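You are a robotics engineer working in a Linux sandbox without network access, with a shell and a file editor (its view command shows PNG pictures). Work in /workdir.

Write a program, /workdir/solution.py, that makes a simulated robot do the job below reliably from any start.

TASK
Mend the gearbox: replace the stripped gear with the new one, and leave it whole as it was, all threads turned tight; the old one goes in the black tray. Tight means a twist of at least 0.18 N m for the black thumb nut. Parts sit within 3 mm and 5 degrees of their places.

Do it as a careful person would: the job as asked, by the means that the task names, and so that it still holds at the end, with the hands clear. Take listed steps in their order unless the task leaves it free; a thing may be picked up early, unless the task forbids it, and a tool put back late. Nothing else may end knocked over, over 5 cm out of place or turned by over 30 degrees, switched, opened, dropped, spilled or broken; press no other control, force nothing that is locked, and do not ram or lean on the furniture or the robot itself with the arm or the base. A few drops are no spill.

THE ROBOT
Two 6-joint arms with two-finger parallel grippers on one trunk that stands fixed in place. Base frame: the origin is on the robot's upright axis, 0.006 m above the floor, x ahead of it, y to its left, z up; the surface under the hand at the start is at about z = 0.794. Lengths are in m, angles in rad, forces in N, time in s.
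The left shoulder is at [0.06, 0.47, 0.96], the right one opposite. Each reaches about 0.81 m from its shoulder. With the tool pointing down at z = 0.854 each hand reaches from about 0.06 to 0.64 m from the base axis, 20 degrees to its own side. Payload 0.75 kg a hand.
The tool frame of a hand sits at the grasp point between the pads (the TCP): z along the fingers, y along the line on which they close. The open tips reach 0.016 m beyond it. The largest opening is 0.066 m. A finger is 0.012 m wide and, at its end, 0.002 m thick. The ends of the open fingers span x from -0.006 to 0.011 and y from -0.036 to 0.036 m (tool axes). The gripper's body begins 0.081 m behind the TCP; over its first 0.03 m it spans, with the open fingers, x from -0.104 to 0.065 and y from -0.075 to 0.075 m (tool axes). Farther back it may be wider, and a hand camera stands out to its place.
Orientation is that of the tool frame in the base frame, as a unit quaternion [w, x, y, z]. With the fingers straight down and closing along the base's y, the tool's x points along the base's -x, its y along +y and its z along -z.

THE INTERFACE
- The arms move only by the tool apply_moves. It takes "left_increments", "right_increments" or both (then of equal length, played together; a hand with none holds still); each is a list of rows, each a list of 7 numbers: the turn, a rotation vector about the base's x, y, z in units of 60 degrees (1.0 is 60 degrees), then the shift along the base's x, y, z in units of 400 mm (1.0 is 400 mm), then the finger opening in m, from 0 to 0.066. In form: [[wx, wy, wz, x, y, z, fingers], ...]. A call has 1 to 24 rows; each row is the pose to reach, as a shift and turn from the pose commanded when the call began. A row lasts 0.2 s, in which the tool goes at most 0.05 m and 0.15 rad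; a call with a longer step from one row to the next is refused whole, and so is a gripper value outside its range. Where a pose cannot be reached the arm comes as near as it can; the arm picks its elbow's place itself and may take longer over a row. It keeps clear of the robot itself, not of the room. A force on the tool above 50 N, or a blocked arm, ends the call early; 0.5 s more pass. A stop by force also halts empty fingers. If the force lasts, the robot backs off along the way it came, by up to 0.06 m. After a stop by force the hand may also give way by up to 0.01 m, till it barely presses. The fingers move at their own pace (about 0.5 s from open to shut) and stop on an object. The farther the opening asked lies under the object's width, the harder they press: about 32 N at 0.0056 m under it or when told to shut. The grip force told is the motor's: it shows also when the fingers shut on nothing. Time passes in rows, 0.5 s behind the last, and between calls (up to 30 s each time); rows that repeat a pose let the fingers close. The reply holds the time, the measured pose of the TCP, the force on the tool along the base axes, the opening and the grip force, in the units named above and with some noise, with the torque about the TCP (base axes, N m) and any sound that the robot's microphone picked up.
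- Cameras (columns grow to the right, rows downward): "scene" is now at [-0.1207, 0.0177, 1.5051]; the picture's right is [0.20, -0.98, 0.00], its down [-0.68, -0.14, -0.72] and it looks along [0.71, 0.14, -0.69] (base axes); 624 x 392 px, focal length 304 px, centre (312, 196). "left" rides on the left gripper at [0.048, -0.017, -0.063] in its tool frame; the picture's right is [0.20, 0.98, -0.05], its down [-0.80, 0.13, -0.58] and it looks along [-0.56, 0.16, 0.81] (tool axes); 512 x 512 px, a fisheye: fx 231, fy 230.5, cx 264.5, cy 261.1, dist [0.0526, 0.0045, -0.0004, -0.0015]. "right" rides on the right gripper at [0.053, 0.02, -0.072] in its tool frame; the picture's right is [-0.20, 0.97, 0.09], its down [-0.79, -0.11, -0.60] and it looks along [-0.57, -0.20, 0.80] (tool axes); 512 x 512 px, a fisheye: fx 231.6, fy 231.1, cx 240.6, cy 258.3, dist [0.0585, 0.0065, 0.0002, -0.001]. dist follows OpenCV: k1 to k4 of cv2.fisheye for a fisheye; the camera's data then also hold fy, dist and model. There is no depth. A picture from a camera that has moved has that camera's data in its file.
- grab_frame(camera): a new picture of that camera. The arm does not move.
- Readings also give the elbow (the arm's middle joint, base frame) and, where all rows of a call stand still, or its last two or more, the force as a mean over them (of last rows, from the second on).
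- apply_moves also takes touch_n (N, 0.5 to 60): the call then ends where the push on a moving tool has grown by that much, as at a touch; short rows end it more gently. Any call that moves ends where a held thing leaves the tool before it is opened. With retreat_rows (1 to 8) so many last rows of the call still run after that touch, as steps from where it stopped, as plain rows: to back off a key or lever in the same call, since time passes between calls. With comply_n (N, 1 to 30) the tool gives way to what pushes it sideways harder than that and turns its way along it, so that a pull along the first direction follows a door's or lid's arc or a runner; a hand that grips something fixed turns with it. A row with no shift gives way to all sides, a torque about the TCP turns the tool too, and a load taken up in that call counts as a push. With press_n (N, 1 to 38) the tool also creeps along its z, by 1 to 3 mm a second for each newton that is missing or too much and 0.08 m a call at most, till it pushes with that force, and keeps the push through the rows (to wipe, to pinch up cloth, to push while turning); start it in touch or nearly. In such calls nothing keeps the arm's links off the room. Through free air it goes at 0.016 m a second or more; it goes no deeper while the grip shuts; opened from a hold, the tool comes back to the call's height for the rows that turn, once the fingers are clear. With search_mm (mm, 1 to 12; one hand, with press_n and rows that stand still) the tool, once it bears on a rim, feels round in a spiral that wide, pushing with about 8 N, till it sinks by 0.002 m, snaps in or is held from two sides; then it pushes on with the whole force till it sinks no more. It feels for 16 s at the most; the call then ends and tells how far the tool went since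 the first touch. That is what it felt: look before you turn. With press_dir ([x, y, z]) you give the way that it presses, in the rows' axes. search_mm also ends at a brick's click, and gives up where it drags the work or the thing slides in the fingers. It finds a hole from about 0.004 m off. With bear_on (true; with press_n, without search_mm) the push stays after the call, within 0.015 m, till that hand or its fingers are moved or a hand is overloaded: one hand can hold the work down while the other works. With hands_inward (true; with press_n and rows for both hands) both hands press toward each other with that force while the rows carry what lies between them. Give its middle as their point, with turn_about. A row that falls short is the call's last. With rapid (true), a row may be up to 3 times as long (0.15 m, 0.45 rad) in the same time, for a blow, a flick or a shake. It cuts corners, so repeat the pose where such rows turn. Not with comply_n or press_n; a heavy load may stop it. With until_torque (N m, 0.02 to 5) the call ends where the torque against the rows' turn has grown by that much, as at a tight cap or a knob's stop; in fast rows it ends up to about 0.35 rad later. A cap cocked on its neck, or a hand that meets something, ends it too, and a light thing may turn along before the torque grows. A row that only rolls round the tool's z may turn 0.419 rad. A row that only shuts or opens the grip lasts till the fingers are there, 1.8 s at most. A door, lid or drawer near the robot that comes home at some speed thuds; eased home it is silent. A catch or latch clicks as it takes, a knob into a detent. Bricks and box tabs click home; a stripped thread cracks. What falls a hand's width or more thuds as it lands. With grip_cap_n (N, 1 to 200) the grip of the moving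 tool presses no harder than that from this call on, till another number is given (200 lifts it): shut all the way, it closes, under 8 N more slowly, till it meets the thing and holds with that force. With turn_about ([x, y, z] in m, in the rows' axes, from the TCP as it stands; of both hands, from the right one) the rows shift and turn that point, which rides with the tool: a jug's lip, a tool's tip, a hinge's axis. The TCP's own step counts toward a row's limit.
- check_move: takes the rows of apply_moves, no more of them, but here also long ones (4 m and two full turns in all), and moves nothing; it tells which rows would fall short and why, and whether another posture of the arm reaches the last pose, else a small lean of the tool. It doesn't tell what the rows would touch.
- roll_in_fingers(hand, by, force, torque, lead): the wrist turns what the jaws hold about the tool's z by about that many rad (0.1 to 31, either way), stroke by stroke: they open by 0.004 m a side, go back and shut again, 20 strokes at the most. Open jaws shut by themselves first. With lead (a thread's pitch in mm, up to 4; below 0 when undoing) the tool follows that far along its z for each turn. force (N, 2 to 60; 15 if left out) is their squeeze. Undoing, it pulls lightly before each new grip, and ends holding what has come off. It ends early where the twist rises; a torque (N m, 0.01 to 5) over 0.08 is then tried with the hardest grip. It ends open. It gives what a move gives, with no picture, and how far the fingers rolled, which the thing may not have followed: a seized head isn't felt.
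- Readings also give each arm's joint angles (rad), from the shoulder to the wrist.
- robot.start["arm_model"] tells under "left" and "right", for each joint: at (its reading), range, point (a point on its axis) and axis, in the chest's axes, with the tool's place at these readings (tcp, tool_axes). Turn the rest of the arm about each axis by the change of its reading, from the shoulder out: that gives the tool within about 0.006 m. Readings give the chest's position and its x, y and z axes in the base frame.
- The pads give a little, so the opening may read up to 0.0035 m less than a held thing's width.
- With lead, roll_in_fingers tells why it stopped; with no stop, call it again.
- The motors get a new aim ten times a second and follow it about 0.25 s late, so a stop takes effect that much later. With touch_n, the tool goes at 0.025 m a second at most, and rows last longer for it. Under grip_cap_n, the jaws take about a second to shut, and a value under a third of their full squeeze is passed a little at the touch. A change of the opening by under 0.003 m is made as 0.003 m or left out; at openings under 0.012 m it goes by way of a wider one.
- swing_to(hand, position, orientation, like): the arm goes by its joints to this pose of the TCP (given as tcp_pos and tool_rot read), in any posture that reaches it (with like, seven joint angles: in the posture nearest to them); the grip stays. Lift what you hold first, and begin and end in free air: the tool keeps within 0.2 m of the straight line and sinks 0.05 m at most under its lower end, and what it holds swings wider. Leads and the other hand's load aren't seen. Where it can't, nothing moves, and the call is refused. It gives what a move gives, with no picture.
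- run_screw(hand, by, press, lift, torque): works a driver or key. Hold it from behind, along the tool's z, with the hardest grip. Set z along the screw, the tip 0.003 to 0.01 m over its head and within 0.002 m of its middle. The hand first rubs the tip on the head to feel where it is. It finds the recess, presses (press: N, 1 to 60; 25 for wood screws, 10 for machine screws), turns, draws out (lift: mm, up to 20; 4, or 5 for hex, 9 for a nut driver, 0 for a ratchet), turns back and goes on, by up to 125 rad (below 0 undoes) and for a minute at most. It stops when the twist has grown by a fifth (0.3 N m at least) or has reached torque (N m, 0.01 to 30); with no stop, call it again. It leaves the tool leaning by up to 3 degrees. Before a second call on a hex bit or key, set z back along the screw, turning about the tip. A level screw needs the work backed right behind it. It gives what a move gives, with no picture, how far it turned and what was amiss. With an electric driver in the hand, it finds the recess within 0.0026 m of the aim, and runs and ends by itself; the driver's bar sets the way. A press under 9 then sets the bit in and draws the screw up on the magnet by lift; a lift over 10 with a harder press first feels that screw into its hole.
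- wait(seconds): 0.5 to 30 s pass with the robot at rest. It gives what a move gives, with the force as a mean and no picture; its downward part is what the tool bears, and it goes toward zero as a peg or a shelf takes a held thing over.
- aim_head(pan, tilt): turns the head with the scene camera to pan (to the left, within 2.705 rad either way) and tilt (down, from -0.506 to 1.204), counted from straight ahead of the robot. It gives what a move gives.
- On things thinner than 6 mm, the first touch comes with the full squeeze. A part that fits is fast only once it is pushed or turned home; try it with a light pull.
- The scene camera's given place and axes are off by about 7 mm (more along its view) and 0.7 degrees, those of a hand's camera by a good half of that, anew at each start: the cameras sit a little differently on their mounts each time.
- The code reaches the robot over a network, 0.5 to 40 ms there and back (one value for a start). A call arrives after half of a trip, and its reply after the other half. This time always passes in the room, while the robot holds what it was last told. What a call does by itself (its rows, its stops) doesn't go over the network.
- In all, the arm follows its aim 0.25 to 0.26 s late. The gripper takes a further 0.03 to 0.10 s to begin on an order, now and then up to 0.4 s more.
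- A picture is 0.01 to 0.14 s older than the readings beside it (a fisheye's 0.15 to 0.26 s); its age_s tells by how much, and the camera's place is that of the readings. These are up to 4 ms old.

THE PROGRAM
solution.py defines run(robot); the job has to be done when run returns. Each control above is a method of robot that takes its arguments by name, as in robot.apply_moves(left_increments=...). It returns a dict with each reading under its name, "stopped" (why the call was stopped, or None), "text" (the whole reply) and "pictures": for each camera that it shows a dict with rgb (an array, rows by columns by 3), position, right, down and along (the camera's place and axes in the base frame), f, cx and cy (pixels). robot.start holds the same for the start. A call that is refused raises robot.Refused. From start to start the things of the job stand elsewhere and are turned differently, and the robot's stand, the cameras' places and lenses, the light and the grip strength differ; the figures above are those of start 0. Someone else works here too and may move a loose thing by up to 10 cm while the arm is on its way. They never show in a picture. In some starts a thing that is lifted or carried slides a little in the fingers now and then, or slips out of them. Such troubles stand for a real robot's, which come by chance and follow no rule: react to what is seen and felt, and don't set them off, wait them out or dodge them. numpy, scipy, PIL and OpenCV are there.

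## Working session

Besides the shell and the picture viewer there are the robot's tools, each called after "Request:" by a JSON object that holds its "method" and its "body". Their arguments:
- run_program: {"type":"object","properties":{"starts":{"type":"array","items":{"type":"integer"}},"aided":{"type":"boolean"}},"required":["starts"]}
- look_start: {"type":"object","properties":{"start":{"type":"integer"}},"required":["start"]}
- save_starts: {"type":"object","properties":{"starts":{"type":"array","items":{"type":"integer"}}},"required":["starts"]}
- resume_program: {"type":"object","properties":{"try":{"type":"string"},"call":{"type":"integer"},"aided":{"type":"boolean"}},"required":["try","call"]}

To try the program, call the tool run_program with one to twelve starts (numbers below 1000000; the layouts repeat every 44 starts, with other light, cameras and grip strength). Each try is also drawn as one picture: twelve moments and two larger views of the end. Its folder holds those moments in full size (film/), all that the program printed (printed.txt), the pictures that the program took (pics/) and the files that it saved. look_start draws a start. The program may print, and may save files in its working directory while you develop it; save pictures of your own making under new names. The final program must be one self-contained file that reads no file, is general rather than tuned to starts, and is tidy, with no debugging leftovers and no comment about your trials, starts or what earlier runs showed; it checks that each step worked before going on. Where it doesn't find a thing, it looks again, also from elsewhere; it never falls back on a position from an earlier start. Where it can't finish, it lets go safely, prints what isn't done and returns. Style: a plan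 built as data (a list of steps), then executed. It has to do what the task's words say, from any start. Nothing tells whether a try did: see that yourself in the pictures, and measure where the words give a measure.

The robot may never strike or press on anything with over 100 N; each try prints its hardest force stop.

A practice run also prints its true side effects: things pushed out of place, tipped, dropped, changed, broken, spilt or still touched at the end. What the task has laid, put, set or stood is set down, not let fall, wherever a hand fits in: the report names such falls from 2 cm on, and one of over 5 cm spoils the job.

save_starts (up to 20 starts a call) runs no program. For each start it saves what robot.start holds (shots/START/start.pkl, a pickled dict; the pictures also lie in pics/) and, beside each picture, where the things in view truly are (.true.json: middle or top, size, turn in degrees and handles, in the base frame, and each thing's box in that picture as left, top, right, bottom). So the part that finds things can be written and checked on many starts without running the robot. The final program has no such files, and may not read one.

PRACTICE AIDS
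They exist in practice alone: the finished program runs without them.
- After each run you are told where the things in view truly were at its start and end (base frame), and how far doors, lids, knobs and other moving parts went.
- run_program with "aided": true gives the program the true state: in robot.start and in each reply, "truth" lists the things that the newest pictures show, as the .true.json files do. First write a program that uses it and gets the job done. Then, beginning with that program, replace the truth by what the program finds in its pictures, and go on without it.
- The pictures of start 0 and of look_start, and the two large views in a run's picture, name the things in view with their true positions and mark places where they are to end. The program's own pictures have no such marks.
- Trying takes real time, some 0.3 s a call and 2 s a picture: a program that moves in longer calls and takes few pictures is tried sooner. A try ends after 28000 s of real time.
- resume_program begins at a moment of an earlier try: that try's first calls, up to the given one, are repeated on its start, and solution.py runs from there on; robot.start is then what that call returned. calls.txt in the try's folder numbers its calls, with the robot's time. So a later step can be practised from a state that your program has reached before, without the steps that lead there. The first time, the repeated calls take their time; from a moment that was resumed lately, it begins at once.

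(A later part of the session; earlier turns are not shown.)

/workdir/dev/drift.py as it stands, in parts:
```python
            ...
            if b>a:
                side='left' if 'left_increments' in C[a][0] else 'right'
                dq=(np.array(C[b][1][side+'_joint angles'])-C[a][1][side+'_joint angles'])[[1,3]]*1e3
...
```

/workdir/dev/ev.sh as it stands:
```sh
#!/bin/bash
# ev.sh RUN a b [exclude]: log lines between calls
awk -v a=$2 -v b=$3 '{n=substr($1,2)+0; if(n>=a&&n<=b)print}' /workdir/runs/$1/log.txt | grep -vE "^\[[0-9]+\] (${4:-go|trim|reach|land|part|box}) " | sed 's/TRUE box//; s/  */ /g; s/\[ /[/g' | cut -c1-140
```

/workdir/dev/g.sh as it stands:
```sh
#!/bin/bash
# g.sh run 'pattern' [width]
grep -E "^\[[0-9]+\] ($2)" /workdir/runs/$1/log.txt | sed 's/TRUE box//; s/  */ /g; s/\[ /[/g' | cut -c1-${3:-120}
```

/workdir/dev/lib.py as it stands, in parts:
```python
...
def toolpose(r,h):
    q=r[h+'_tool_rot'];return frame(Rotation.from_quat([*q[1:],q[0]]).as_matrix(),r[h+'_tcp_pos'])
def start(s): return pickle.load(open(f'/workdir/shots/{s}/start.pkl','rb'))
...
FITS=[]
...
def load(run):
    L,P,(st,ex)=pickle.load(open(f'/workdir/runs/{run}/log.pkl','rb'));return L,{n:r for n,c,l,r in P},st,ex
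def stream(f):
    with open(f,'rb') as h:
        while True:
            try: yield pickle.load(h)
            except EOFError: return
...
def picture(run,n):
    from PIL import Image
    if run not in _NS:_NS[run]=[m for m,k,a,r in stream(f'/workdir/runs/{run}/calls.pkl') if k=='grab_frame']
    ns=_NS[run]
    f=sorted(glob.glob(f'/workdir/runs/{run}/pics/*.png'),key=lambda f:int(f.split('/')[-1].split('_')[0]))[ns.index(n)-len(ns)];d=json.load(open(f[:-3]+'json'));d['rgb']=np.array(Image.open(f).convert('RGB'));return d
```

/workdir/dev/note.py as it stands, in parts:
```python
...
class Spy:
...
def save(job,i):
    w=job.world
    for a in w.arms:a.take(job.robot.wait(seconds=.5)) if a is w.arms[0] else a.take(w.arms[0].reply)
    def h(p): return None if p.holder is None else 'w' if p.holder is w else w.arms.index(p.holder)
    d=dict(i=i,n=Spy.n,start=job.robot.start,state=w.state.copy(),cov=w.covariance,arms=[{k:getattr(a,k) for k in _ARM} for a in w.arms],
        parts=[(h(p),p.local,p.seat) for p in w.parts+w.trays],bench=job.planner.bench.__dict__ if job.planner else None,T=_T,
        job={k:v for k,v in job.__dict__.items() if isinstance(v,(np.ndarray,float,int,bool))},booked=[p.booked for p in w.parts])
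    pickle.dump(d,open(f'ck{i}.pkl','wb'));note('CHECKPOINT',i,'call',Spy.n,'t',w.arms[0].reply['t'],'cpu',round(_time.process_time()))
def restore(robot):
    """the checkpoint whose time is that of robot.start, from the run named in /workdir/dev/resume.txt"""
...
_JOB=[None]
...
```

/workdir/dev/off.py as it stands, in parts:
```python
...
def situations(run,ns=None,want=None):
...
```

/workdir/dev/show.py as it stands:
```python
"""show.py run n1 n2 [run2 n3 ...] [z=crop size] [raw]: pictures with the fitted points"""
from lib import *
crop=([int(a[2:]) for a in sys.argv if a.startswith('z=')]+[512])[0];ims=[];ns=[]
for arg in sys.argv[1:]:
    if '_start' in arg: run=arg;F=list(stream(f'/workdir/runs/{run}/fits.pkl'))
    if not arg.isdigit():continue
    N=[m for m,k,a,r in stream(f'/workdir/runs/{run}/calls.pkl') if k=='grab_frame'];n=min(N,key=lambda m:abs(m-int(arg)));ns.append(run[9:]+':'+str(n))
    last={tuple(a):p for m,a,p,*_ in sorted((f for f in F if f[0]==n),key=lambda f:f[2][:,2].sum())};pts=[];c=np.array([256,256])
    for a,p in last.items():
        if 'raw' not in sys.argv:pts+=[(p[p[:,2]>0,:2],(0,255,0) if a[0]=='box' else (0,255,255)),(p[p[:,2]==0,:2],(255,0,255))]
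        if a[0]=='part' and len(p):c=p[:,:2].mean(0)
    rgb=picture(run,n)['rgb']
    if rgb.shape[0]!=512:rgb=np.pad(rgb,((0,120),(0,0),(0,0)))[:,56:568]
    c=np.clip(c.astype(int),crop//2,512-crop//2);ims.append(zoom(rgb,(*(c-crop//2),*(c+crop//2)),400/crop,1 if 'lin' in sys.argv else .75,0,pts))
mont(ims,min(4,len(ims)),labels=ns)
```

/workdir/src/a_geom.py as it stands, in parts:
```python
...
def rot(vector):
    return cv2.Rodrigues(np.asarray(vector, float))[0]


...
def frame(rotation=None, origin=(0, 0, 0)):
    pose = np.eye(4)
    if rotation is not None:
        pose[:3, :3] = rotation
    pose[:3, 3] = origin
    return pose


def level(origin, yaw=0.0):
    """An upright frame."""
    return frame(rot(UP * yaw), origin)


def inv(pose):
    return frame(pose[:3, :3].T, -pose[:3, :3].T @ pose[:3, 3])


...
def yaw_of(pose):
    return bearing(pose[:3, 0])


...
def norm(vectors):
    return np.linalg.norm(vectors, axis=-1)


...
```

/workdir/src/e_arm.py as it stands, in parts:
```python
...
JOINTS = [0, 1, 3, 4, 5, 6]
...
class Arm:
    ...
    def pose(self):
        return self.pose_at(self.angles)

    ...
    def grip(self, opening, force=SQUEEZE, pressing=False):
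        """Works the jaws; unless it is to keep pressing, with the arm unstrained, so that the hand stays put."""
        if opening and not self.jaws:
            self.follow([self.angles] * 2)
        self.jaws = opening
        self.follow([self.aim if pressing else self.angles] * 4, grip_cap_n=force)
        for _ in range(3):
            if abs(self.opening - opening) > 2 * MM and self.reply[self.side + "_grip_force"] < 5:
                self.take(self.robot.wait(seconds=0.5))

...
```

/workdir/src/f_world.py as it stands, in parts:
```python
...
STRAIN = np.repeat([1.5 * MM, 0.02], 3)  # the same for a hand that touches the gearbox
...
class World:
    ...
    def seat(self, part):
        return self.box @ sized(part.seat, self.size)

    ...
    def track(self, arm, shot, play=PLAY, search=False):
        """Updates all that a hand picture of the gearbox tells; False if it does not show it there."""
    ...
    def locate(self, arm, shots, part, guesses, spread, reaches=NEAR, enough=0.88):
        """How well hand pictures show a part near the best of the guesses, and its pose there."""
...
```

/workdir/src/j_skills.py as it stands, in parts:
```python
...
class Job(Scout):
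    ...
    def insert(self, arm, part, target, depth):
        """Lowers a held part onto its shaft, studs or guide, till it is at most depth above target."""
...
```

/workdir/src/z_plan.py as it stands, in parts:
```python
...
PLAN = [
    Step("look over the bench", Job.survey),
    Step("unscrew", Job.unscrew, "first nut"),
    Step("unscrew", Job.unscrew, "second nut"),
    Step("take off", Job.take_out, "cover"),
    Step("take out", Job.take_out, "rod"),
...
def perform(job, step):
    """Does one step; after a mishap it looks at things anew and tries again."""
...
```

View /workdir/dev/m.png

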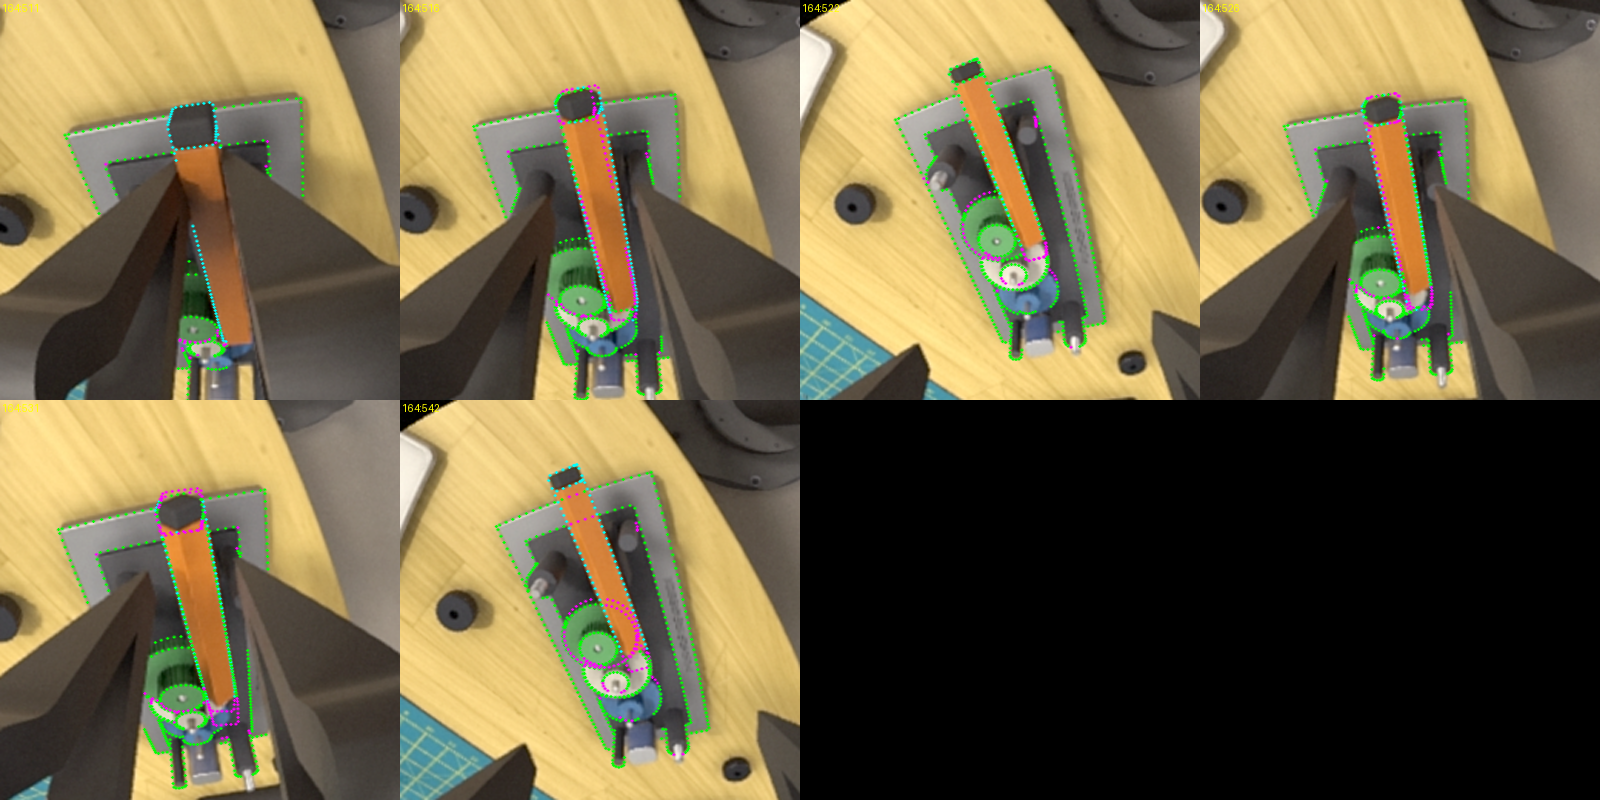

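```bash
cd /workdir/dev && cat > e_rel.py <<'EOF'
from lib import *
np.set_printoptions(precision=1)
import re
for run in sorted(sum([glob.glob('/workdir/runs/'+p) for p in sys.argv[1:]],[])):
    C={n:(k,ar,r) for n,k,ar,r in stream(run+'/calls.pkl')};out=[]
    for l in open(run+'/log.txt'):
        m=re.match(r'\[(\d+)\] (seen|landed) ',l)
        if not m:continue
        n=int(m[1]);p=n-1 if m[2]=='seen' else n
        if n+2 not in C or 'grip_cap_n' not in C[n+2][1]:continue
        side='left' if 'left_increments' in C[n+1][1] else 'right'
        z=[C[i][2][side+'_tcp_pos'][2]*1000 for i in(p,n+1,n+2)]
        out.append(f'{side[0] if m[2]=="landed" else side[0].upper()}{z[1]-z[0]:.0f}/{z[2]-z[1]:.0f}')
    print(run[-3:],' '.join(out).replace('-0','0'))
EOF
python3 e_rel.py '030*' '029*'; ./ev.sh 030_start164 488 514 'part|box|hold' | cut -c1-100
```

```text
150 l0/0 r0/-3 r0/0 r0/-2 r0/-1 r0/0 L0/0 R0/0 R0/0 R1/0
151 l0/0 r0/-1 r0/0 r0/0 r0/0 r0/0 L0/0 R0/0 R0/0 R0/0
152 l0/-1 r0/0 r0/0 r0/-1 r1/0 r0/-1 L0/0 R0/0 R0/0 R0/0
155 l0/-2 r0/0 r0/0 r0/0 r0/-1 r0/-2 L0/-1 R0/0 R0/0 R0/0
156 l0/-1 r0/-3 r0/0 r0/-1 r0/-2 r0/0 L0/0 r0/0 R0/0 R0/0 r0/0 r0/0 r0/0 r0/0 r0/0 r0/-1
157 l0/0 l0/0 l0/0 l0/0 l0/0 l0/0 r0/0 l0/0 L0/0 L0/0 L2/0 L0/0
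158 l0/-1 r0/-1 l0/0 r0/0 r0/-2 r0/0 r0/0 L0/0 R0/-2 r0/0 r0/0 r0/0 r0/0
159 l0/-1 l0/0 l0/0 l0/0 l0/0 l0/0 r0/0 L0/0
160 l0/-2 r0/-1 r0/0 r0/0 l0/-1 l0/-1 R0/0 L0/0 r0/0 R0/0 R0/0
161 l0/0 l0/0 l0/0 l0/0 l0/0 l0/0 r0/-1 L0/0 L0/0 L0/0 L0/0
162 l0/-3 r0/-1 r0/-1 r0/-2 r0/0 l0/0 R0/-2 R0/0 R0/0 R2/0
163 l0/-1 r0/0 r0/0 r0/0 r0/0 r0/0 L0/0 R0/0 R0/0 R0/0 R0/0
164 l0/-1 r0/0 r0/0 r0/-1 r0/0 l0/0 R0/-1 R0/0 R3/3
166 r0/0 r0/0 r0/0 r0/0 r0/0 r0/0 l0/-2 R0/0 R0/0 R0/0 R0/0
168 l0/0 l0/0 l0/0 r0/-2 l0/-1 r0/0 L0/0 L0/0 R3/1 L0/0
169 l0/0 r0/-2 r0/0 r0/0 r0/0 r0/0 L0/0 R2/2 R2/0 r0/0
170 l0/-1 l0/0 l0/0 r0/0 l0/-2 l0/0 r0/0 r1/0 L0/0 L0/0 R0/1 L0/-1
172 l0/-2 r0/0 r0/0 r0/-1 r0/0 r0/-3 l0/0 L0/0 R0/0 R0/0 R0/0
173 l0/0 r0/0 r0/1 r0/0 r0/0 r0/0 L0/0 R0/0 R0/0 R2/1
175 l0/0 l0/0 l0/0 l0/0 l0/-2 l4/4 r0/0 L0/0 L0/0 L0/-1 L0/0
[489] go [-1.5 -23. -2.8 5.1 8.3 -7.7] -0.72 -1.18
[490] go [-6.6 21.3 -32.7 9.2 25.6 -15.9] -0.09 -0.67
[491] go [-9.9 17.1 16.3 7. -9.5 -13.5] -0.1 0.82
[494] go [2.6 13.2 13.4 0.6 -3.6 8.5] -0.11 1.23
[494] reach [-1.9 0.5 3.1 1.7 -4.9 -5.8] [2.5 13.2 9. 0.6 -3.6 4. ]
[495] go [8.2 -33.1 8. -4.2 -1. 7.2] -0.11 -0.52
[495] reach [-1.8 2.4 5.7 8.7 -5.8 2.6] [2.5 -22. 8. -4. -1. 4. ]
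[496] go [5.2 -15.7 0.5 -2.6 3.5 2.2] -0.1 -0.41
[496] reach [-1.3 0.9 -2.4 -3.1 3.5 4. ] [2.5 -15.7 0.5 -2.6 3.5 2.2]
[496] trim [-1.5 0.9 0.1] [2.5 -15.7 0.5 -2.6 3.5 2.2]
[498] trim [0.2 3.1 0. ] [2.3 -15.6 0.4 -2.6 3.4 2.2]
[499] trim [-0.1 0.1 0.1] [0.7 -0.1 0.3 2. -0.5 0.2]
[500] land -2.93 [1.2 24. -0.4 -1.8 0.3 4.2] -0.08
[501] land -4.1 [0.6 20.6 0.5 -0. -5. 4.2] -0.61
[502] land -1.4 [0.9 26.8 0.2 2.1 -2.6 4.2] 0.66
[503] land -3.04 [0.9 23.1 0.5 0.1 -2.6 4.2] -0.56
[504] land -0.89 [0.8 27.3 1.1 0.1 -2. 4.2] 0.61
[505] land -3.33 [0.9 21.7 2.8 -1.9 -2.8 4.2] -0.95
[506] land -1.48 [1.2 26.3 3.1 -1.8 -2.8 4.2] 0.64
[507] land 0.0 [1.2 29.5 3.1 -1.8 -2.8 4.2] 1.23
[508] land 0.0093 [1.1 32.6 7.6 -1.8 -5.7 4.2] 2.72
[509] land -1.1 [0.8 37.6 8.9 0.1 -5.8 4.2] 4.07
[509] down 0 0.57 [0.4 0.2 -0.7 0.8 -10.1 -0. ]
[511] seen 1.11 [0.6 0.6 -1. -9. -7.1 -0.5]
[514] go [-2.4 -25.6 8.1 1.8 -4.4 1.2] -0.11 -1.63
```

```bash
cd /workdir/dev && cat > jj.py <<'EOF'
from lib import *
np.set_printoptions(precision=1)
run,side,a,b=sys.argv[1:];last=None
for n,k,ar,r in stream(f'/workdir/runs/{run}/calls.pkl'):
    if k=='grab_frame':continue
    if int(a)<=n<=int(b):
        rows=ar.get(side+'_increments');c=np.array(rows[-1][3:6])*400 if rows else ''
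        print(n,len(rows or []),'cmd',c,'d',(np.array(r[side+'_tcp_pos'])-last[side+'_tcp_pos'])*1000,'dq',np.round((np.array(r[side+'_joint angles'])-last[side+'_joint angles'])[JOINTS]*1000).astype(int),'F',r[side+'_contact_force'],round(r[side+'_opening']*1000))
    last=r
EOF
python3 jj.py 030_start164 right 506 515; ./g.sh 030_start175 landed | sed -n 6p; ./g.sh 030_start168 seen;  python3 jj.py 030_start163 right 520 528; python3 jj.py 030_start169 right 548 556
```

```text
506 2 cmd [-0.4 -0.7 -3.9] d [ 0.  -0.3 -1.5] dq [ 0  2 -1  0  0  0] F [-3.4, -6.0, 2.5] 9
507 2 cmd [-0.2 -0.3 -1.6] d [0. 0. 0.] dq [0 0 0 0 0 0] F [-2.6, -4.8, 3.8] 9
508 2 cmd [-0.3 -0.6 -2.8] d [0.3 0.5 0. ] dq [ 0  3 -4  0  3  0] F [-1.4, -1.3, 5.8] 9
509 2 cmd [-0.5 -0.8 -4. ] d [ 0.2  0.  -1.1] dq [ 0  2 -2 -2  0  0] F [-5.3, -7.7, 9.6] 9
510 0 cmd  d [ 0.1  0.1 -0.1] dq [0 2 0 0 0 0] F [-4.4, -8.0, 8.7] 9
512 2 cmd [ 3.5  5.  21.2] d [0.3 1.  2.9] dq [  0  -2 -10   0   9  -5] F [-2.0, -4.1, -1.8] 9
513 4 cmd [0.3 0.9 2.9] d [0.6 0.8 2.9] dq [ 0  0 -9  0 12  0] F [-2.6, -4.5, -2.1] 24
514 3 cmd [ 3.3  2.5 36.8] d [ 2.1  2.5 23.1] dq [  0 -23 -42  -2  60  -2] F [1.1, 0.1, -3.7] 24
515 0 cmd  d [0.2 0.6 1.5] dq [ 0  0 -5  0  3  0] F [-1.3, -0.5, -3.9] 24
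[430] landed [1.1 0.7 -1.1 -0.6 -2.9 9.1]
[474] seen -0.48 [-0. -0.2 0.4 18.7 1.8 4.3]
[526] seen 0.36 [0.1 0.1 -0.4 -0.5 -10.6 -8.3]
[586] seen 1.23 [0.1 1. 1. -64.2 -47.5 10.4]
[684] seen -1.4 [-0.8 -0.4 1.4 7.3 -26.7 5.9]
[741] seen 5.94 [-0.8 -1.1 -5.9 -3.3 -17.1 20.9]
[1034] seen 4.79 [0.2 -0.7 -4.8 16.6 0.8 1.2]
520 2 cmd [-0.7 -1.1 -4.6] d [-0.5 -0.3 -1.4] dq [0 3 0 0 0 0] F [-1.9, -3.4, 4.9] 9
521 2 cmd [-0.2 -0.3 -1.3] d [0. 0. 0.] dq [0 0 0 0 0 0] F [-0.5, -1.2, 6.9] 9
522 2 cmd [-0.3 -0.5 -2. ] d [ 0.1  0.  -0.1] dq [0 2 0 0 0 1] F [-1.2, -3.8, 9.0] 9
523 0 cmd  d [ 0.   0.  -0.1] dq [0 0 0 0 0 0] F [-2.0, -2.6, 9.0] 9
525 2 cmd [ 1.4  3.7 13.7] d [-0.3 -0.5  0.2] dq [0 0 0 0 3 0] F [-2.1, -2.7, -0.3] 9
526 4 cmd [-0.3 -0.5  0.2] d [-0.6  0.5  0. ] dq [ 0  0  0  5  0 -3] F [0.5, 0.1, -0.2] 24
527 3 cmd [ 3.6  2.8 31.9] d [ 1.4  0.5 20.6] dq [ -1 -35 -27   0  58   5] F [0.0, 0.4, -4.2] 24
528 0 cmd  d [ 0.2 -0.1  0.1] dq [0 0 0 0 2 0] F [0.3, 0.0, -4.1] 24
548 2 cmd [-0.6 -0.8 -4.5] d [ 0.4 -0.1 -3. ] dq [ 0  7  0  0 -3  0] F [-3.6, -5.7, 3.1] 8
549 2 cmd [-0.4 -0.6 -3.2] d [0.  0.1 0. ] dq [ 0  0 -2  0  2  0] F [-4.0, -7.2, 6.1] 8
550 2 cmd [-0.4 -0.7 -3.4] d [ 0.3  0.1 -0.5] dq [ 0  4 -3 -3  3  1] F [-4.5, -7.8, 7.7] 8
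551 0 cmd  d [-0.3  0.1 -0.2] dq [ 0  0 -2  0  0  0] F [-4.9, -6.4, 8.1] 8
553 2 cmd [ 2.1  3.3 17.6] d [0.3 0.5 2.3] dq [ 0  0 -7  0  9  0] F [0.5, 0.3, 0.8] 8
554 4 cmd [0.3 0.5 2.3] d [0.1 0.2 0. ] dq [0 0 0 0 0 0] F [0.1, 0.7, -0.6] 23
555 3 cmd [ 3.1  2.1 33.9] d [ 0.8  1.4 22.5] dq [  0 -23 -40   0  64   2] F [-0.6, -0.6, -4.0] 23
556 0 cmd  d [0. 0. 0.] dq [0 0 0 0 0 0] F [-0.2, 0.1, -3.6] 23
```

```bash
cd /workdir/dev && python3 show.py 030_start163 511 524 529 535 z=200 raw; cp m.png /tmp/a.png; python3 show.py 030_start169 542 552 557 563 z=200 raw; python3 -c "
import cv2,numpy as np
a=cv2.imread('/tmp/a.png');b=cv2.imread('m.png');cv2.imwrite('m.png',np.vstack([a,b]))"
```

```text
(no output)
```

View /workdir/dev/m.png

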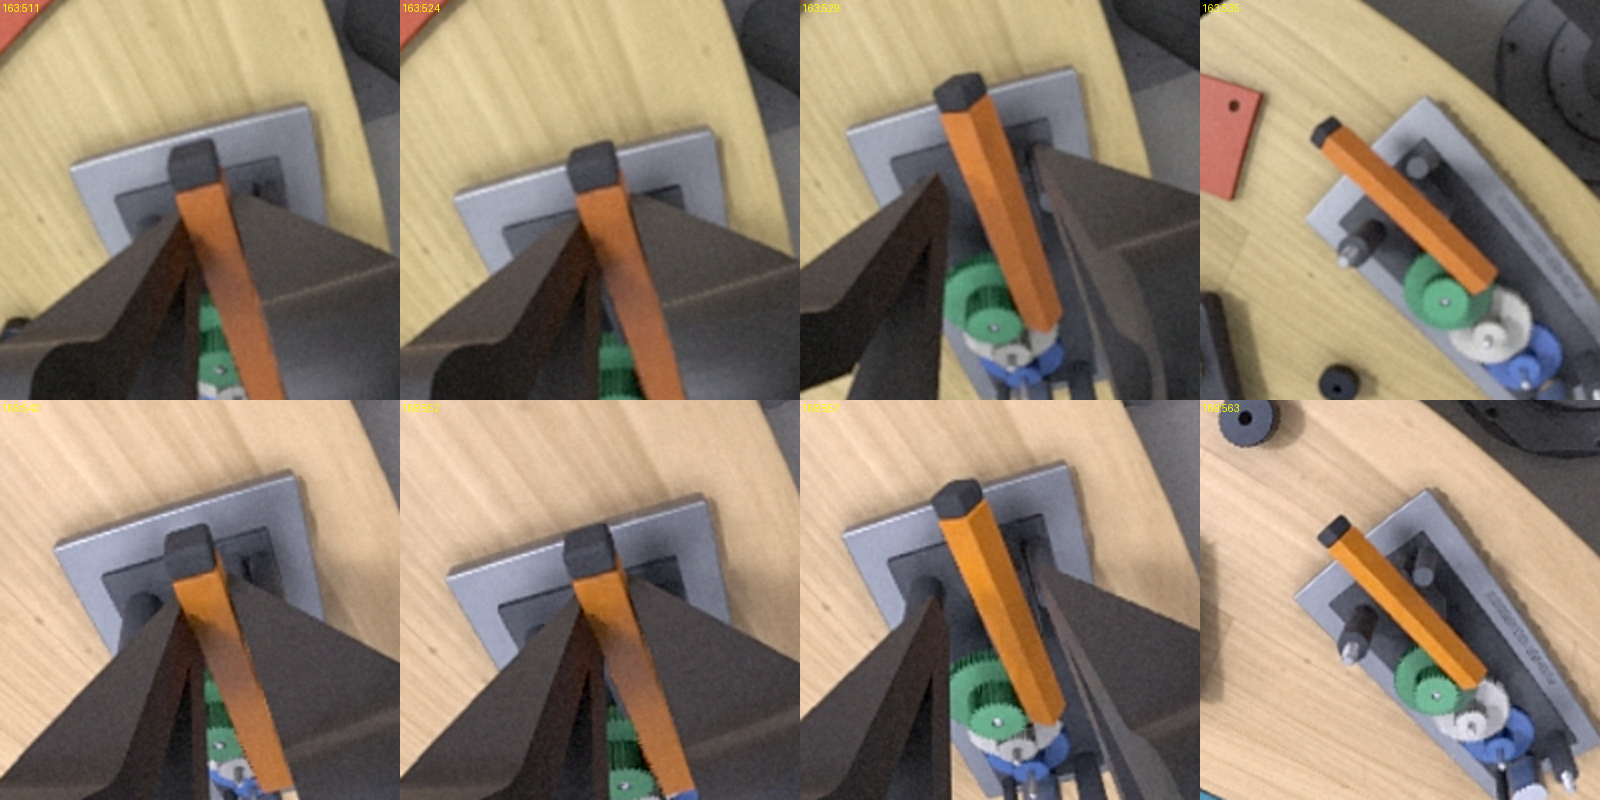

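```bash
cd /workdir/dev && cat off.py | head -40; cat > e_rodz.py <<'EOF'
from off import *
np.set_printoptions(precision=1)
for run in sorted(sum([glob.glob('/workdir/runs/'+p) for p in sys.argv[1:]],[])):
    out=[]
    for d in stream(run+'/states.pkl'):
        h,l,s=d['parts'][3]
        if h is None and not(out and out[-1][1]==l[2,3]):out.append((d['n'],l[2,3],(l[2,3]-d['state'][2])*1000))
    print(run[-3:],' '.join(f'{n}:{z:.1f}' for n,_,z in out[:9]))
EOF
python3 e_rodz.py '030*'; ./ev.sh 030_start164 471 488 'go|trim|box' | cut -c1-100
```

```text
"""situations(run) yields (n, job, arm, shot, truth, stack) for every picture, with the job as it was before that picture was used"""
from lib import *
import lib
def situations(run,ns=None,want=None):
    d=f'/workdir/runs/{run}';ck=pickle.load(open(sorted(glob.glob(d+'/ck*.pkl'))[0],'rb'))
    job=Job(Fake(ck['start']));w=job.world
    b=Bench.__new__(Bench);b.__dict__.update(ck['bench']);b.from_bulk=b.depth(b.from_clutter>-b.BULKY)-b.BULKY;job.planner=Planner(w,b);job.__dict__.update(ck['job'])
    T={n:{t['name']:t for t in r.get('truth') or [] if 'centre' in t} for n,k,a,r in stream(d+'/calls.pkl') if k=='grab_frame'}
    for s in stream(d+'/states.pkl'):
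        if ns is not None and s['n'] not in ns: continue
        w.state[:]=s['state'];w.covariance=s['cov']
        for a,v in zip(w.arms,s['arms']):a.__dict__.update(v)
        for p,(h,l,_) in zip(w.parts+w.trays,s['parts']):p.holder=None if h is None else w if h=='w' else w.arms[h];p.local=l
        for p,b in zip(w.parts,s['booked']):p.booked=b
        arm=([a for a in w.arms if a.side==s['camera']]+[None])[0]
        if want and not want(job,arm,s['stack']):continue
        view=View(picture(run,s['n']))
        yield s['n'],job,arm,Shot(view,arm.angles,arm.opening) if arm else view,T[s['n']],s['stack']
def sit(run,n): return next(situations(run,[n]))
160 341:4.4 350:0.2 526:-0.1 631:3.1 635:0.0 656:0.1 662:-0.3 667:-0.3 676:-0.1
161 300:-1.4 306:-1.1 503:-1.0
162 426:0.6 432:-0.4 616:-0.6
163 315:-1.1 321:-1.4 486:-1.3
164 297:-1.0 303:-1.8 481:-2.1 542:52.0 562:53.4 582:52.9 601:48.7 621:53.4 641:53.7
166 386:-1.3 393:-0.8 634:-0.4
168 357:-1.7 365:-0.7 543:-0.3
169 348:-1.9 354:-2.8 526:-2.4 583:42.0 587:0.0 608:-1.7 615:-2.9 634:-2.4 639:0.0
170 311:-0.1 319:0.1 596:-0.2
172 359:-0.9 365:-1.2 558:-2.4
173 396:-1.1 402:-1.1 583:-2.1
175 373:-0.9 379:-0.8 578:-1.0
[471] CHECKPOINT 9 call 471 t 581.7 cpu 27
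[471] choice rod right 2.15 [0. 0. 3.1] [335.6 -34.5 830.4]
[476] look True
[476] part rod 104 0.91 [-0.5 0.6 -0.9 0.7 -3.8 1.3]
[476] part rod 104 0.91 [-0.5 0.6 -0.9 0.7 -3.8 1.3]
[476] part rod 104 0.91 [-0.5 0.6 -0.9 0.7 -3.9 1.4]
[477] reach [4.3 4.7 4.5 4.7 -12.5 2.2] [2.5 20.8 -9. -4. 4. 4. ]
[478] reach [3.2 2.5 3.6 5.3 -4.7 -3.5] [0.5 3.1 -9. -3.8 4. 4. ]
[479] reach [-0.1 -0.5 -2.1 -2.2 4.2 0.4] [-2.5 -15.9 -9. -1. 2.4 0.4]
[481] look True
[481] part rod 122 0.87 [0.7 0.6 -0.9 1.2 -4.4 1.3]
[481] part rod 122 0.88 [0.7 0.6 -0.9 1.3 -4.4 1.4]
[481] part rod 124 0.88 [0.8 0.7 -0.9 1.5 -4.6 1.4]
[482] reach [0.3 -0.1 -0.4 3.4 -1.1 0.6] [-4.3 21.9 11.3 1.6 -9.4 -7.9]
[485] part rod 76 0.92 [-1.4 0.7 0.6 -1.2 -37.5 -24.7]
[485] part rod 76 0.92 [-1.4 0.7 0.6 -0.9 -35.5 -24.9]
[485] part rod 76 0.91 [-1.6 0.7 0.8 -0.4 -3.7 -19.2]
[485] hold 0.0092 [-26.5 -1.4 20.7] [49.9 -2. 3116.5] True
[485] bite rod 7.88
[488] part rod 76 0.93 [-0.1 0.7 0.4 -1.9 22.5 -21.3]
[488] part rod 75 0.95 [-0.1 0.7 0.4 -2.4 22. -21.1]
[488] part rod 75 0.95 [-0.1 0.7 0.4 -2.3 24.3 -20.5]
[488] hold 0.0092 [-26.7 -1.3 19.7] [14.9 -2.5 3120.2] True
```

```bash
cd /workdir/dev && cat > e_ins.py <<'EOF'
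import re,sys,glob
name=sys.argv[1]
for run in sorted(sum([glob.glob('/workdir/runs/'+p) for p in sys.argv[2:]],[])):
    on=False;out=[];hold=''
    for l in open(run+'/log.txt'):
        l=re.sub(r'[\[\]]',' ',l).split()
        if len(l)<2:continue
        if l[1]=='choice':on=l[2]==name
        if l[1]=='hold':hold=l[3:9]
        if on and l[1]=='down':out.append(('H('+' '.join(hold[:3]+[str(round(float(h))) for h in hold[3:]])+') ' if l[2]=='0' and not out else '')+l[3])
        if on and l[1]=='seen':out.append('S'+l[2])
        if on and l[1]=='seated':out.append('=> '+' '.join(l[-6:-3]));on=False
    print(run[-3:],' '.join(out)[:150])
EOF
python3 e_ins.py rod '02[359]*' '030*'
```

```text
133 H(29.7 0.3 14.2 -2 129 -15) 0.0005 S-0.0667 => -1.2 0.1 0.1
134 
135 H(28.3 -0.3 19.6 -4 35 6) 2.64 -1.2 S-0.67 => -2. -0.4 -0.2
136 H(26.7 0. 16.8 -10 55 -12) -0.43 S0.55 => -0.7 -0.9 0.1
137 H(30.1 -0.3 25.3 -6 38 4) -4.57 S2.58 -1.59 S0.44 => 1.8 -0.7 -0.2
138 H(35. 0.5 23.7 -23 42 11) -5.17 S-3.56 => -4.5 -0.6 -1.2
140 H(27.5 0.3 20.8 3 -32 -10) -0.13 S0.54 => -1.7 0.2 0.1
154 H(26.8 -0.2 17.7 -3 41 3) 3.28 3.29 3.2 3.03 S4.53 3.25 3.16 3.18 3.06 S4.28 0.0542 S0.46 => -1.5 -0.8 0.2
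141 H(27.9 -0.2 16.5 6 36 1) 3.69 3.59 -0.19 S-0.0009 => -1.9 0.4 -0.1
142 H(-23.6 -0.7 18. -66 -2 3134) 2.57 1.89 -2.1 S-1.7 => 1.9 -0.4 -0.8
143 H(27.2 -0.3 20.3 -8 42 4) 5.27 0.32 S0.31 4.39 0.67 S0.64 => -0.6 -0.5 -0.4
145 H(29. 0.1 16.6 2 56 -8) 13.97 11.5 4.17 0.25 S0.77 => -2.6 0. -0.1
146 H(-28.4 -1.1 18.6 30 2 3110) -0.86 S-1.0 => 3.1 0.3 -0.9
147 H(30.9 0.3 18.9 -4 28 -9) 0.69 S0.36 => 1. -1.1 -0.1
148 H(31.5 -0.3 17. -11 63 11) 5.35 -1.05 S-0.54 4.02 -0.44 S-0.33 0.34 S0.0311 => -5.1 -1. 0.8
149 H(26.7 -0.1 16. 3 74 6) 6.16 -0.37 S2.31 2.06 1.46 S0.73 => -1.6 -0.2 0.5
150 H(-25.2 -0.4 22.7 192 -4 3134) -3.64 S-4.37 => 0.7 0.1 -1.2
151 H(28.8 0.2 15.8 -5 36 -8) 5.05 4.87 4.55 4.1 S4.49 12.0 4.41 0.24 S-0.28 => -1.1 -0.6 -0.2
152 H(-26.6 -1.2 17.5 -11 11 3116) -0.77 S-1.79 => 0.3 0.2 -0.4
155 H(30.7 0.2 18.6 20 -11 -3) 3.36 -0.27 S-0.13 => -0.9 -1.1 -0.8
156 H(28.9 0.3 18.6 1 51 -16) 5.34 0.39 S0.82 => -1.9 -0.3 0.5
157 H(31. -0.2 16.5 3 134 10) -0.42 S-0.9 => -2.3 0.3 -0.1
158 H(29. 0.1 19.9 38 -34 -8) 5.39 5.01 2.43 0.21 S3.12 6.35 6.03 5.36 3.59 S4.64 6.78 6.72 6.48 4.54 S4.86 6.48 2.82 2.19 1.16 S2.16 6.83 6.64 6.02 5.32 
159 
160 H(28.9 0.4 15.5 1 77 -20) 4.55 3.61 1.85 1.48 S1.9 3.83 2.35 1.95 1.88 S1.91 6.65 5.88 5.21 4.41 S5.4 3.98 3.27 1.42 S2.2 4.01 2.35 1.95 1.46 S1.99 7.
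161 H(29.3 -0.2 14.5 -5 126 3) 0.47 S-0.0717 0.61 S0.13 => -1.7 -0.5 -0.
162 H(28.1 0.3 19.1 2 -20 -18) 2.0 0.13 S0.67 1.75 S0.65 => 0.6 -0.8 -0.2
163 H(-26.6 -1.1 20.1 38 1 3120) 0.92 S0.96 => 5.8 -2.2 8.9 8.32 3.55 2.71 0.16 S2.51 2.19 1.55 S2.1 1.38 S1.37 => 1.3 -0.4 -0.9
164 H(-26.8 -0.8 18.5 -24 -6 3132) 0.57 S1.11 => 4.8 -1.8 14.1
166 H(30.6 0.2 21.5 6 -35 -16) 3.17 0.91 S1.29 => -1.8 -0.2 0.2
168 H(28.6 -0.1 20.8 0 -20 -14) 5.35 -0.88 S1.23 => -2. -0.2 -0.2
169 H(-23.2 -0.6 19.8 25 -3 3130) -0.33 S-0.83 => 7.1 -2.2 14.5
170 H(-26.6 0.4 20.5 -143 15 -3134) -0.67 S0.12 => -0.4 0.4 0.1
172 H(-24.8 -0.2 20.1 -75 -1 -3132) -3.0 S-2.9 => 0.4 -0.1 -1.1
173 H(26.9 0. 16.7 4 20 -9) 0.88 S0.48 => 1.8 -0.4 -0.1
175 H(31.6 0. 15.8 -3 117 3) -0.0186 S0.0822 4.4 4.32 4.66 0.0103 S0.0412 => -0.4 -0.6 -0.2
```

```bash
cd /workdir/dev && ls ../runs/*/states.pkl | awk -F/ '{print $3}' | tr '\n' ' '; cat > exp10.py <<'EOF'


def run(robot):
    robot=Spy(robot);job,i=restore(robot);_JOB[0]=job
    for i in range(i,i+int(open('/workdir/dev/steps.txt').read())):
        try:perform(job,PLAN[i])
        except Failure as e:print('FAILED',i,e);return
        save(job,i+1)
EOF
python3 - <<'EOF'
import sys;sys.path.insert(0,'/workdir/dev')
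from lib import *
for n,k,a,r in stream('/workdir/runs/022_start6/calls.pkl'):
    if k=='grab_frame' and n>500:
        print([t for t in r['truth'] if 'rod' in t['name'] or t['name']=='gearbox']);break
EOF
grep -h "CHECKPOINT 9 " ../runs/030_start{160,163,164,169}/log.txt ../runs/029_start{150,151}/log.txt
```

```text
022_start0 022_start22 022_start35 022_start4 022_start6 022_start7 023_start133 023_start134 023_start135 023_start136 023_start137 023_start138 023_start140 023_start154 024_start140 025_start141 025_start142 025_start143 025_start145 025_start146 025_start147 025_start148 025_start149 026_start142 028_start142 029_start150 029_start151 029_start152 029_start155 029_start156 029_start157 029_start158 029_start159 030_start160 030_start161 030_start162 030_start163 030_start164 030_start166 030_start168 030_start169 030_start170 030_start172 030_start173 030_start175 [{'name': 'gearbox', 'centre': [0.407, 0.19, 0.836], 'size': [0.195, 0.091, 0.064], 'yaw': -101.0, 'tilt': 0, 'foot_top_z': [0.804, 0.868]}, {'name': 'orange pusher rod', 'centre': [0.317, 0.346, 0.81], 'size': [0.101, 0.011, 0.012], 'yaw': -75.0, 'tilt': 0, 'foot_top_z': [0.804, 0.816]}]
[516] CHECKPOINT 9 call 516 t 655.9 cpu 30
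[476] CHECKPOINT 9 call 476 t 618.8 cpu 27
[471] CHECKPOINT 9 call 471 t 581.7 cpu 27
[515] CHECKPOINT 9 call 515 t 656.0 cpu 29
[513] CHECKPOINT 9 call 513 t 654.0 cpu 29
[497] CHECKPOINT 9 call 497 t 628.7 cpu 28
```

```bash
cd /workdir/dev && ./ev.sh 030_start169 583 1084 'go|trim|reach|land|part|box|look|merits|suggest' | cut -c1-105 | head -64
```

```text
[583] on_seat rod 0.0
[602] inspect rod 0.95 [348.2 -116.2 793.5] 0.58
[602] retrieve rod 0.0 right 10.65 [np.float64(0.1), np.float64(0.1)] [451.6 -261.2 795.2]
[620] hold 0.0092 [28.7 -0. 16. ] [-5.4 98.8 -9.5] True
[620] bite rod 8.48
[623] hold 0.0092 [28.8 0.3 15.4] [13.3 111.7 -12.1] True
[629] landed [2.9 1.5 2.6 7. -6.9 -4.1]
[654] inspect rod 1.0 [447.9 -263.5 794. ] 1.26
[666] ripple [0.4 0.2 0.4] [0.5 0.2 0.3]
[666] retrieve rod -1.57 right 1.83 [np.float64(0.0), np.float64(0.8)] [463.6 -261.7 799.6]
[684] hold 0.0092 [27.6 -1. 18.6] [-28.4 -27.5 13.5] False
[684] bite rod 8.51
[687] hold 0.0092 [27.6 -0.9 18.8] [-22.6 -33.5 15.6] False
[718] inspect rod 0.9 [461.9 -258. 794.1] 0.57
[730] ripple [0.4 0.1 0.3] [0.3 0.3 0.3]
[730] retrieve rod -1.57 right 1.88 [np.float64(0.0), np.float64(0.8)] [463.6 -261.7 799.6]
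[748] hold 0.0092 [27.7 -0.9 18.7] [-29.8 -24.4 9.5] False
[748] bite rod 8.3
[751] hold 0.0092 [27.7 -0.9 18.9] [-23.9 -33.3 10.8] False
[782] inspect rod 0.92 [459.7 -259. 794.2] 0.32
[794] ripple [0.4 0.2 0.3] [0.2 0.3 0.3]
[794] retrieve rod -1.57 right 1.88 [np.float64(0.0), np.float64(0.8)] [463.6 -261.7 799.6]
[808] hold 0.0092 [28.7 -0.9 18.5] [-28.4 -29.8 12.2] False
[808] bite rod 8.65
[811] hold 0.0092 [28.7 -0.9 18.7] [-23.5 -33.5 13.1] False
[846] inspect rod 0.93 [461.3 -260.4 794. ] 0.53
[858] ripple [0.3 0.1 0.2] [0.2 0.2 0.3]
[858] retrieve rod -1.57 right 1.85 [np.float64(0.0), np.float64(0.8)] [463.6 -261.7 799.6]
[873] hold 0.0092 [28.3 -0.9 18.6] [-29.2 -31.2 7.9] False
[873] bite rod 8.6
[876] hold 0.0092 [28.3 -0.8 18.7] [-27.5 -34.7 9.4] False
[910] inspect rod 0.92 [461.5 -260.5 793.9] 0.58
[922] ripple [0.4 0.1 0.3] [0.3 0.3 0.4]
[922] retrieve rod -1.57 right 1.83 [np.float64(0.0), np.float64(0.8)] [463.6 -261.7 799.6]
[937] hold 0.0092 [30.3 -0.1 19.5] [-13.8 -12.5 -10.7] False
[937] bite rod 7.32
[940] hold 0.0092 [30.3 -0. 18.8] [-13.1 10.7 -12.6] False
[975] inspect rod 0.9 [458.7 -258.7 794.1] 0.51
[987] ripple [0.5 0.1 0.3] [0.3 0.3 0.3]
[987] retrieve rod -1.57 right 1.9 [np.float64(0.0), np.float64(0.8)] [463.6 -261.7 799.6]
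[1004] hold 0.0092 [29. -0.2 21. ] [-17.5 -25.8 -11.9] False
[1004] bite rod 6.11
[1007] hold 0.0092 [29. -0.2 21.1] [-16.4 -26. -9.9] False
[1039] inspect rod 0.9 [461.9 -261.3 794.2] 0.62
[1051] ripple [0.5 0.2 0.4] [0.2 0.4 0.4]
[1051] retrieve rod -1.57 right 1.83 [np.float64(0.0), np.float64(0.8)] [463.6 -261.7 799.6]
[1066] hold 0.0092 [29.1 -1.1 20.8] [-30.6 -34.9 16.3] False
[1066] bite rod 6.51
[1069] hold 0.0092 [29.1 -1. 20.7] [-27.9 -28.2 14. ] False
```

```bash
cd /workdir/dev && python3 jj.py 030_start169 right 688 702; ./ev.sh 030_start169 688 702 'part|box' | cut -c1-90; python3 -c "
import pickle;from lib import *
for d in stream('../runs/030_start169/states.pkl'):
    if d['n']==687:print(d['state'][:5],d['state'][23:35]*1000)"
```

```text
688 5 cmd [-2.7 -0.1 94. ] d [ 0.7  1.2 93.5] dq [   0 -129 -121   -4  250    8] F [0.3, -0.3, -3.1] 9
689 9 cmd [ 25.6 -10.2 -13.4] d [26.5 -8.8  4.5] dq [-312  229 -176  735  298 -691] F [-7.8, -1.5, 0.0] 9
690 4 cmd [ -3.5   1.6 -78.8] d [ -2.1   0.7 -75.2] dq [   0  117   59   16 -118 -132] F [1.0, -0.1, 1.2] 9
691 2 cmd [  5.6  -0.  -17.6] d [  2.4  -0.1 -19.4] dq [  1  38  -5   1 -33 -28] F [-6.2, -2.1, 1.7] 9
692 2 cmd [-1.3 -0.2 -4.4] d [ 0.4 -0.1 -4.2] dq [ 0  7  0  0 -7 -9] F [-3.6, -1.2, 2.7] 9
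693 2 cmd [-1.1 -0.2 -3.6] d [-0.2  0.  -1.2] dq [-1  4 -2  2  0  2] F [-9.5, -1.5, 5.0] 9
694 2 cmd [ 2.7 -0.2 10.9] d [0.1 0.2 0.4] dq [ 0  0  0  2  1 -9] F [5.1, 0.3, -0.9] 9
695 4 cmd [0.1 0.2 0.4] d [-0.6  0.7  2. ] dq [ 1 -2  0  3  6 -2] F [0.1, 0.0, 0.4] 15
696 6 cmd [ 10.9 -22.9  -2.7] d [ 11.7 -21.9   2.7] dq [-47  22 -54 -22  52  -7] F [-7.9, -0.5, 1.2] 15
697 4 cmd [0.9 1.4 8.2] d [ 0.1 -0.1  0. ] dq [ 0  0 -1  0  0  0] F [4.7, 0.7, -1.0] 23
698 3 cmd [ 11.5 -14.   26.4] d [  8.9 -12.1  15.3] dq [-24  -8 -44 -14  45  16] F [-0.6, 0.1, -3.8] 23
699 4 cmd [-3.5  0.4 82.7] d [ 1.7 -0.6 81.7] dq [  -2 -119  -68   -2  136  120] F [-0.5, 0.9, -3.2] 23
700 10 cmd [-69.2  48.   -9.2] d [-67.5  46.6  -1.3] dq [ 408 -279  262 -717 -268  550] F [7.2, 3.9, -0.1] 23
701 1 cmd [ -3.6  -1.6 -33.7] d [ -2.5  -0.3 -15.7] dq [  6  15  28  -4 -34  19] F [1.5, 0.2, 2.0] 23
702 0 cmd  d [-0.5 -0.1 -1.9] dq [ 0  2  3  0 -3  0] F [0.9, 0.5, 2.6] 23
[688] go [0.5 -25. 2.4 -0.5 -5.5 -4.4] 0.2 -1.3
[689] go [-1.6 19.6 -5.2 6.6 3.7 -21.5] -0.49 -0.26
[690] go [3. 19.5 2.5 -0.9 -8.1 -1.8] -0.62 0.56
[691] go [2.6 19.9 -9.3 -4.2 -4.8 -1.1] -0.65 -0.21
[691] reach [0.4 -0.1 0.8 -2. -1.4 -1.5] [2.5 19.9 -9. -4. -4. -1.1]
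[691] trim [0.4 -0.1 -0. ] [2.5 19.9 -9. -4. -4. -1.1]
[692] land -4.16 [2.4 21.4 -8.7 -4.1 3.6 7.9] 0.64
[693] land -1.2 [3. 25.4 -7.7 -5.9 2.5 5.9] 1.06
[696] go [-1.6 20.8 -13.3 -6.1 6. 1.7] -0.67 -0.39
[698] go [-3.1 -19.7 -5.9 -3.7 7.6 3. ] -0.66 -1.75
[699] go [-1. -27.2 8.1 1.3 -0.2 -0.6] -0.54 -1.43
[700] go [3.9 -13.9 21.8 -5.2 -13.3 18.1] 0.01 0.11
[701] go [-0.4 24.9 10. -0.7 -6.8 -0.5] 0.03 0.83
[ 0.37  0.02  0.8  -1.85  0.95] [  7.56   1.49  -1.05 -60.84   9.4    3.37  -0.07   0.32  -0.2    0.99  -3.44  -0.14]
```

```bash
cd /workdir/dev && cat > e_rodh.py <<'EOF'
from off import *
from multiprocessing import Pool
np.set_printoptions(precision=1)
def one(run):
    out=[];last=None;lying=[]
    for n,job,arm,shot,T,st in situations(run,want=lambda j,a,s:a and 'pick' in s and (j.world.rod.holder is a or 'sight' in s)):
        w=job.world;rod=w.rod
        if 'sight' in st:
            p=min([p for p in w.parts],key=lambda p:norm((w.pose(p)-arm.pose)[:3,3]))
            if p.holder is None and p is not w.new and (arm.pose-p.local)[2,3]<.05:
                g=level((*p.local[:2,3],w.table),yaw_of(p.local))
                s,q=w.locate(arm,[shot],p,[g],np.array([5e-3,5e-3,8e-3,1e-3,1e-3,.05]),(7,4,2,2));lying.append(f'{p.name[0]}{(q[2,3]-w.table)*1000:.1f}')
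            last=n;continue
        if last is None:continue
        last=None;pose=w.pose(rod);seated=pose[2,3]>w.table+.02
        if seated:w.track(arm,shot,STRAIN)
        g=level((*pose[:2,3],w.seat(rod)[2,3] if seated else w.table),yaw_of(pose));l=inv(arm.pose)@g;side=np.sign(l[1,1])
        l=frame(rot(np.cross(l[:3,1],(0,side,0)))@l[:3,:3],l[:3,3]*[1,0,1]);g=arm.pose@l
        s,q=w.locate(arm,[shot],rod,[g],np.array([3e-3,.5e-3,6e-3,.003,.01,.02]),(10,7,4,2,2));x=FITS[-1].x*1000
        out.append(f"{'S' if seated else 'T'}{'+' if side>0 else '-'} z0 {l[2,3]*1000:4.1f} dz {x[2]:4.1f} y {x[1]:4.1f} yaw {x[5]:3.0f} {s:.2f} |")
        FITS.clear()
        if len(out)>1:break
    return run[-3:]+' '+' '.join(out)+' '+' '.join(lying)
if __name__=='__main__':
    print('\n'.join(Pool(2).map(one,[r.split('/')[-1] for r in sorted(sum([glob.glob('/workdir/runs/'+p) for p in sys.argv[1:]],[]))],1)))
EOF
export OMP_NUM_THREADS=1; timeout 550 python3 e_rodh.py '030*' '029*15[0-5]' '025*14[26]'
```

```text
142 S- z0 17.8 dz -1.5 y  0.1 yaw -24 0.97 | T- z0 18.3 dz -0.0 y  0.1 yaw -19 0.93 | g-0.5 r-4.1
146 S- z0 20.0 dz -0.5 y  0.0 yaw   8 1.00 | T- z0 18.8 dz  0.6 y  0.1 yaw -51 0.96 | g-1.1 r-3.7
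150 S- z0 21.2 dz -1.9 y  0.3 yaw -21 0.97 | T- z0 19.2 dz -3.4 y  0.4 yaw   4 1.00 | g0.3 r-3.8
151 S+ z0 19.7 dz  0.5 y -0.1 yaw -11 0.90 | T+ z0 16.3 dz -0.2 y  0.2 yaw   1 0.79 | g0.1 r-0.4
152 S- z0 18.7 dz -2.0 y  0.3 yaw  -1 0.97 | T- z0 16.0 dz -1.6 y  0.4 yaw -44 0.96 | g-1.2 r0.9 r-3.8 r1.3 r-3.0
155 S+ z0 18.5 dz -0.2 y  0.1 yaw   8 0.92 | T+ z0 17.3 dz -5.2 y -1.0 yaw -10 0.90 | g-1.3 r-0.9 r-1.0
160 S+ z0 20.3 dz  0.7 y -0.1 yaw   1 0.85 | T+ z0 17.5 dz -0.2 y -0.2 yaw -15 0.93 | g-1.1 r0.2
161 S+ z0 17.9 dz -0.0 y -0.2 yaw   5 0.87 | T+ z0 14.7 dz -0.2 y -0.1 yaw   3 0.93 | g-0.8 r-0.9
162 S+ z0 21.3 dz  0.6 y  0.6 yaw  -4 0.92 | T+ z0 19.6 dz -2.9 y -0.4 yaw   1 0.86 | g-0.1 r-1.0
163 S- z0 18.9 dz -2.8 y  0.6 yaw  -1 1.00 | T- z0 18.8 dz -1.4 y  0.6 yaw -33 0.94 | g-0.7 r-4.8
164 S- z0 18.3 dz -3.1 y  0.5 yaw  -7 0.97 | T- z0 17.3 dz -0.9 y  0.5 yaw -19 0.96 | g-0.8 r-4.4
166 S+ z0 23.5 dz -0.4 y  0.1 yaw   4 0.94 | T+ z0 22.2 dz -0.0 y -0.0 yaw  -0 0.89 | g-0.8 r-0.4
168 S+ z0 22.7 dz -0.3 y -0.2 yaw   8 0.87 | T+ z0 20.6 dz -1.4 y -0.4 yaw   6 0.95 | g-0.8 r-1.1
169 S- z0 21.1 dz -2.2 y  0.3 yaw  -7 0.96 | T- z0 16.0 dz -3.3 y  0.2 yaw -16 0.91 | g-0.2 r-5.5
170 S- z0 23.4 dz  0.0 y -0.2 yaw  12 0.93 | T- z0 20.8 dz  0.4 y -0.3 yaw  10 0.86 | g0.3 r0.1
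172 S- z0 19.9 dz -1.2 y  0.2 yaw  -0 1.00 | T- z0 16.2 dz -2.8 y  0.6 yaw  16 0.92 | g-1.2 r-2.5
173 S+ z0 20.2 dz  1.3 y  0.1 yaw -14 0.94 | T+ z0 15.6 dz -4.2 y -0.9 yaw   1 0.74 | g-0.5 r-1.6
175 S+ z0 13.9 dz  0.1 y  0.2 yaw  13 0.90 | T+ z0 15.9 dz -0.3 y  0.3 yaw   9 0.94 | s-1.1 g-1.1 r-1.0
```

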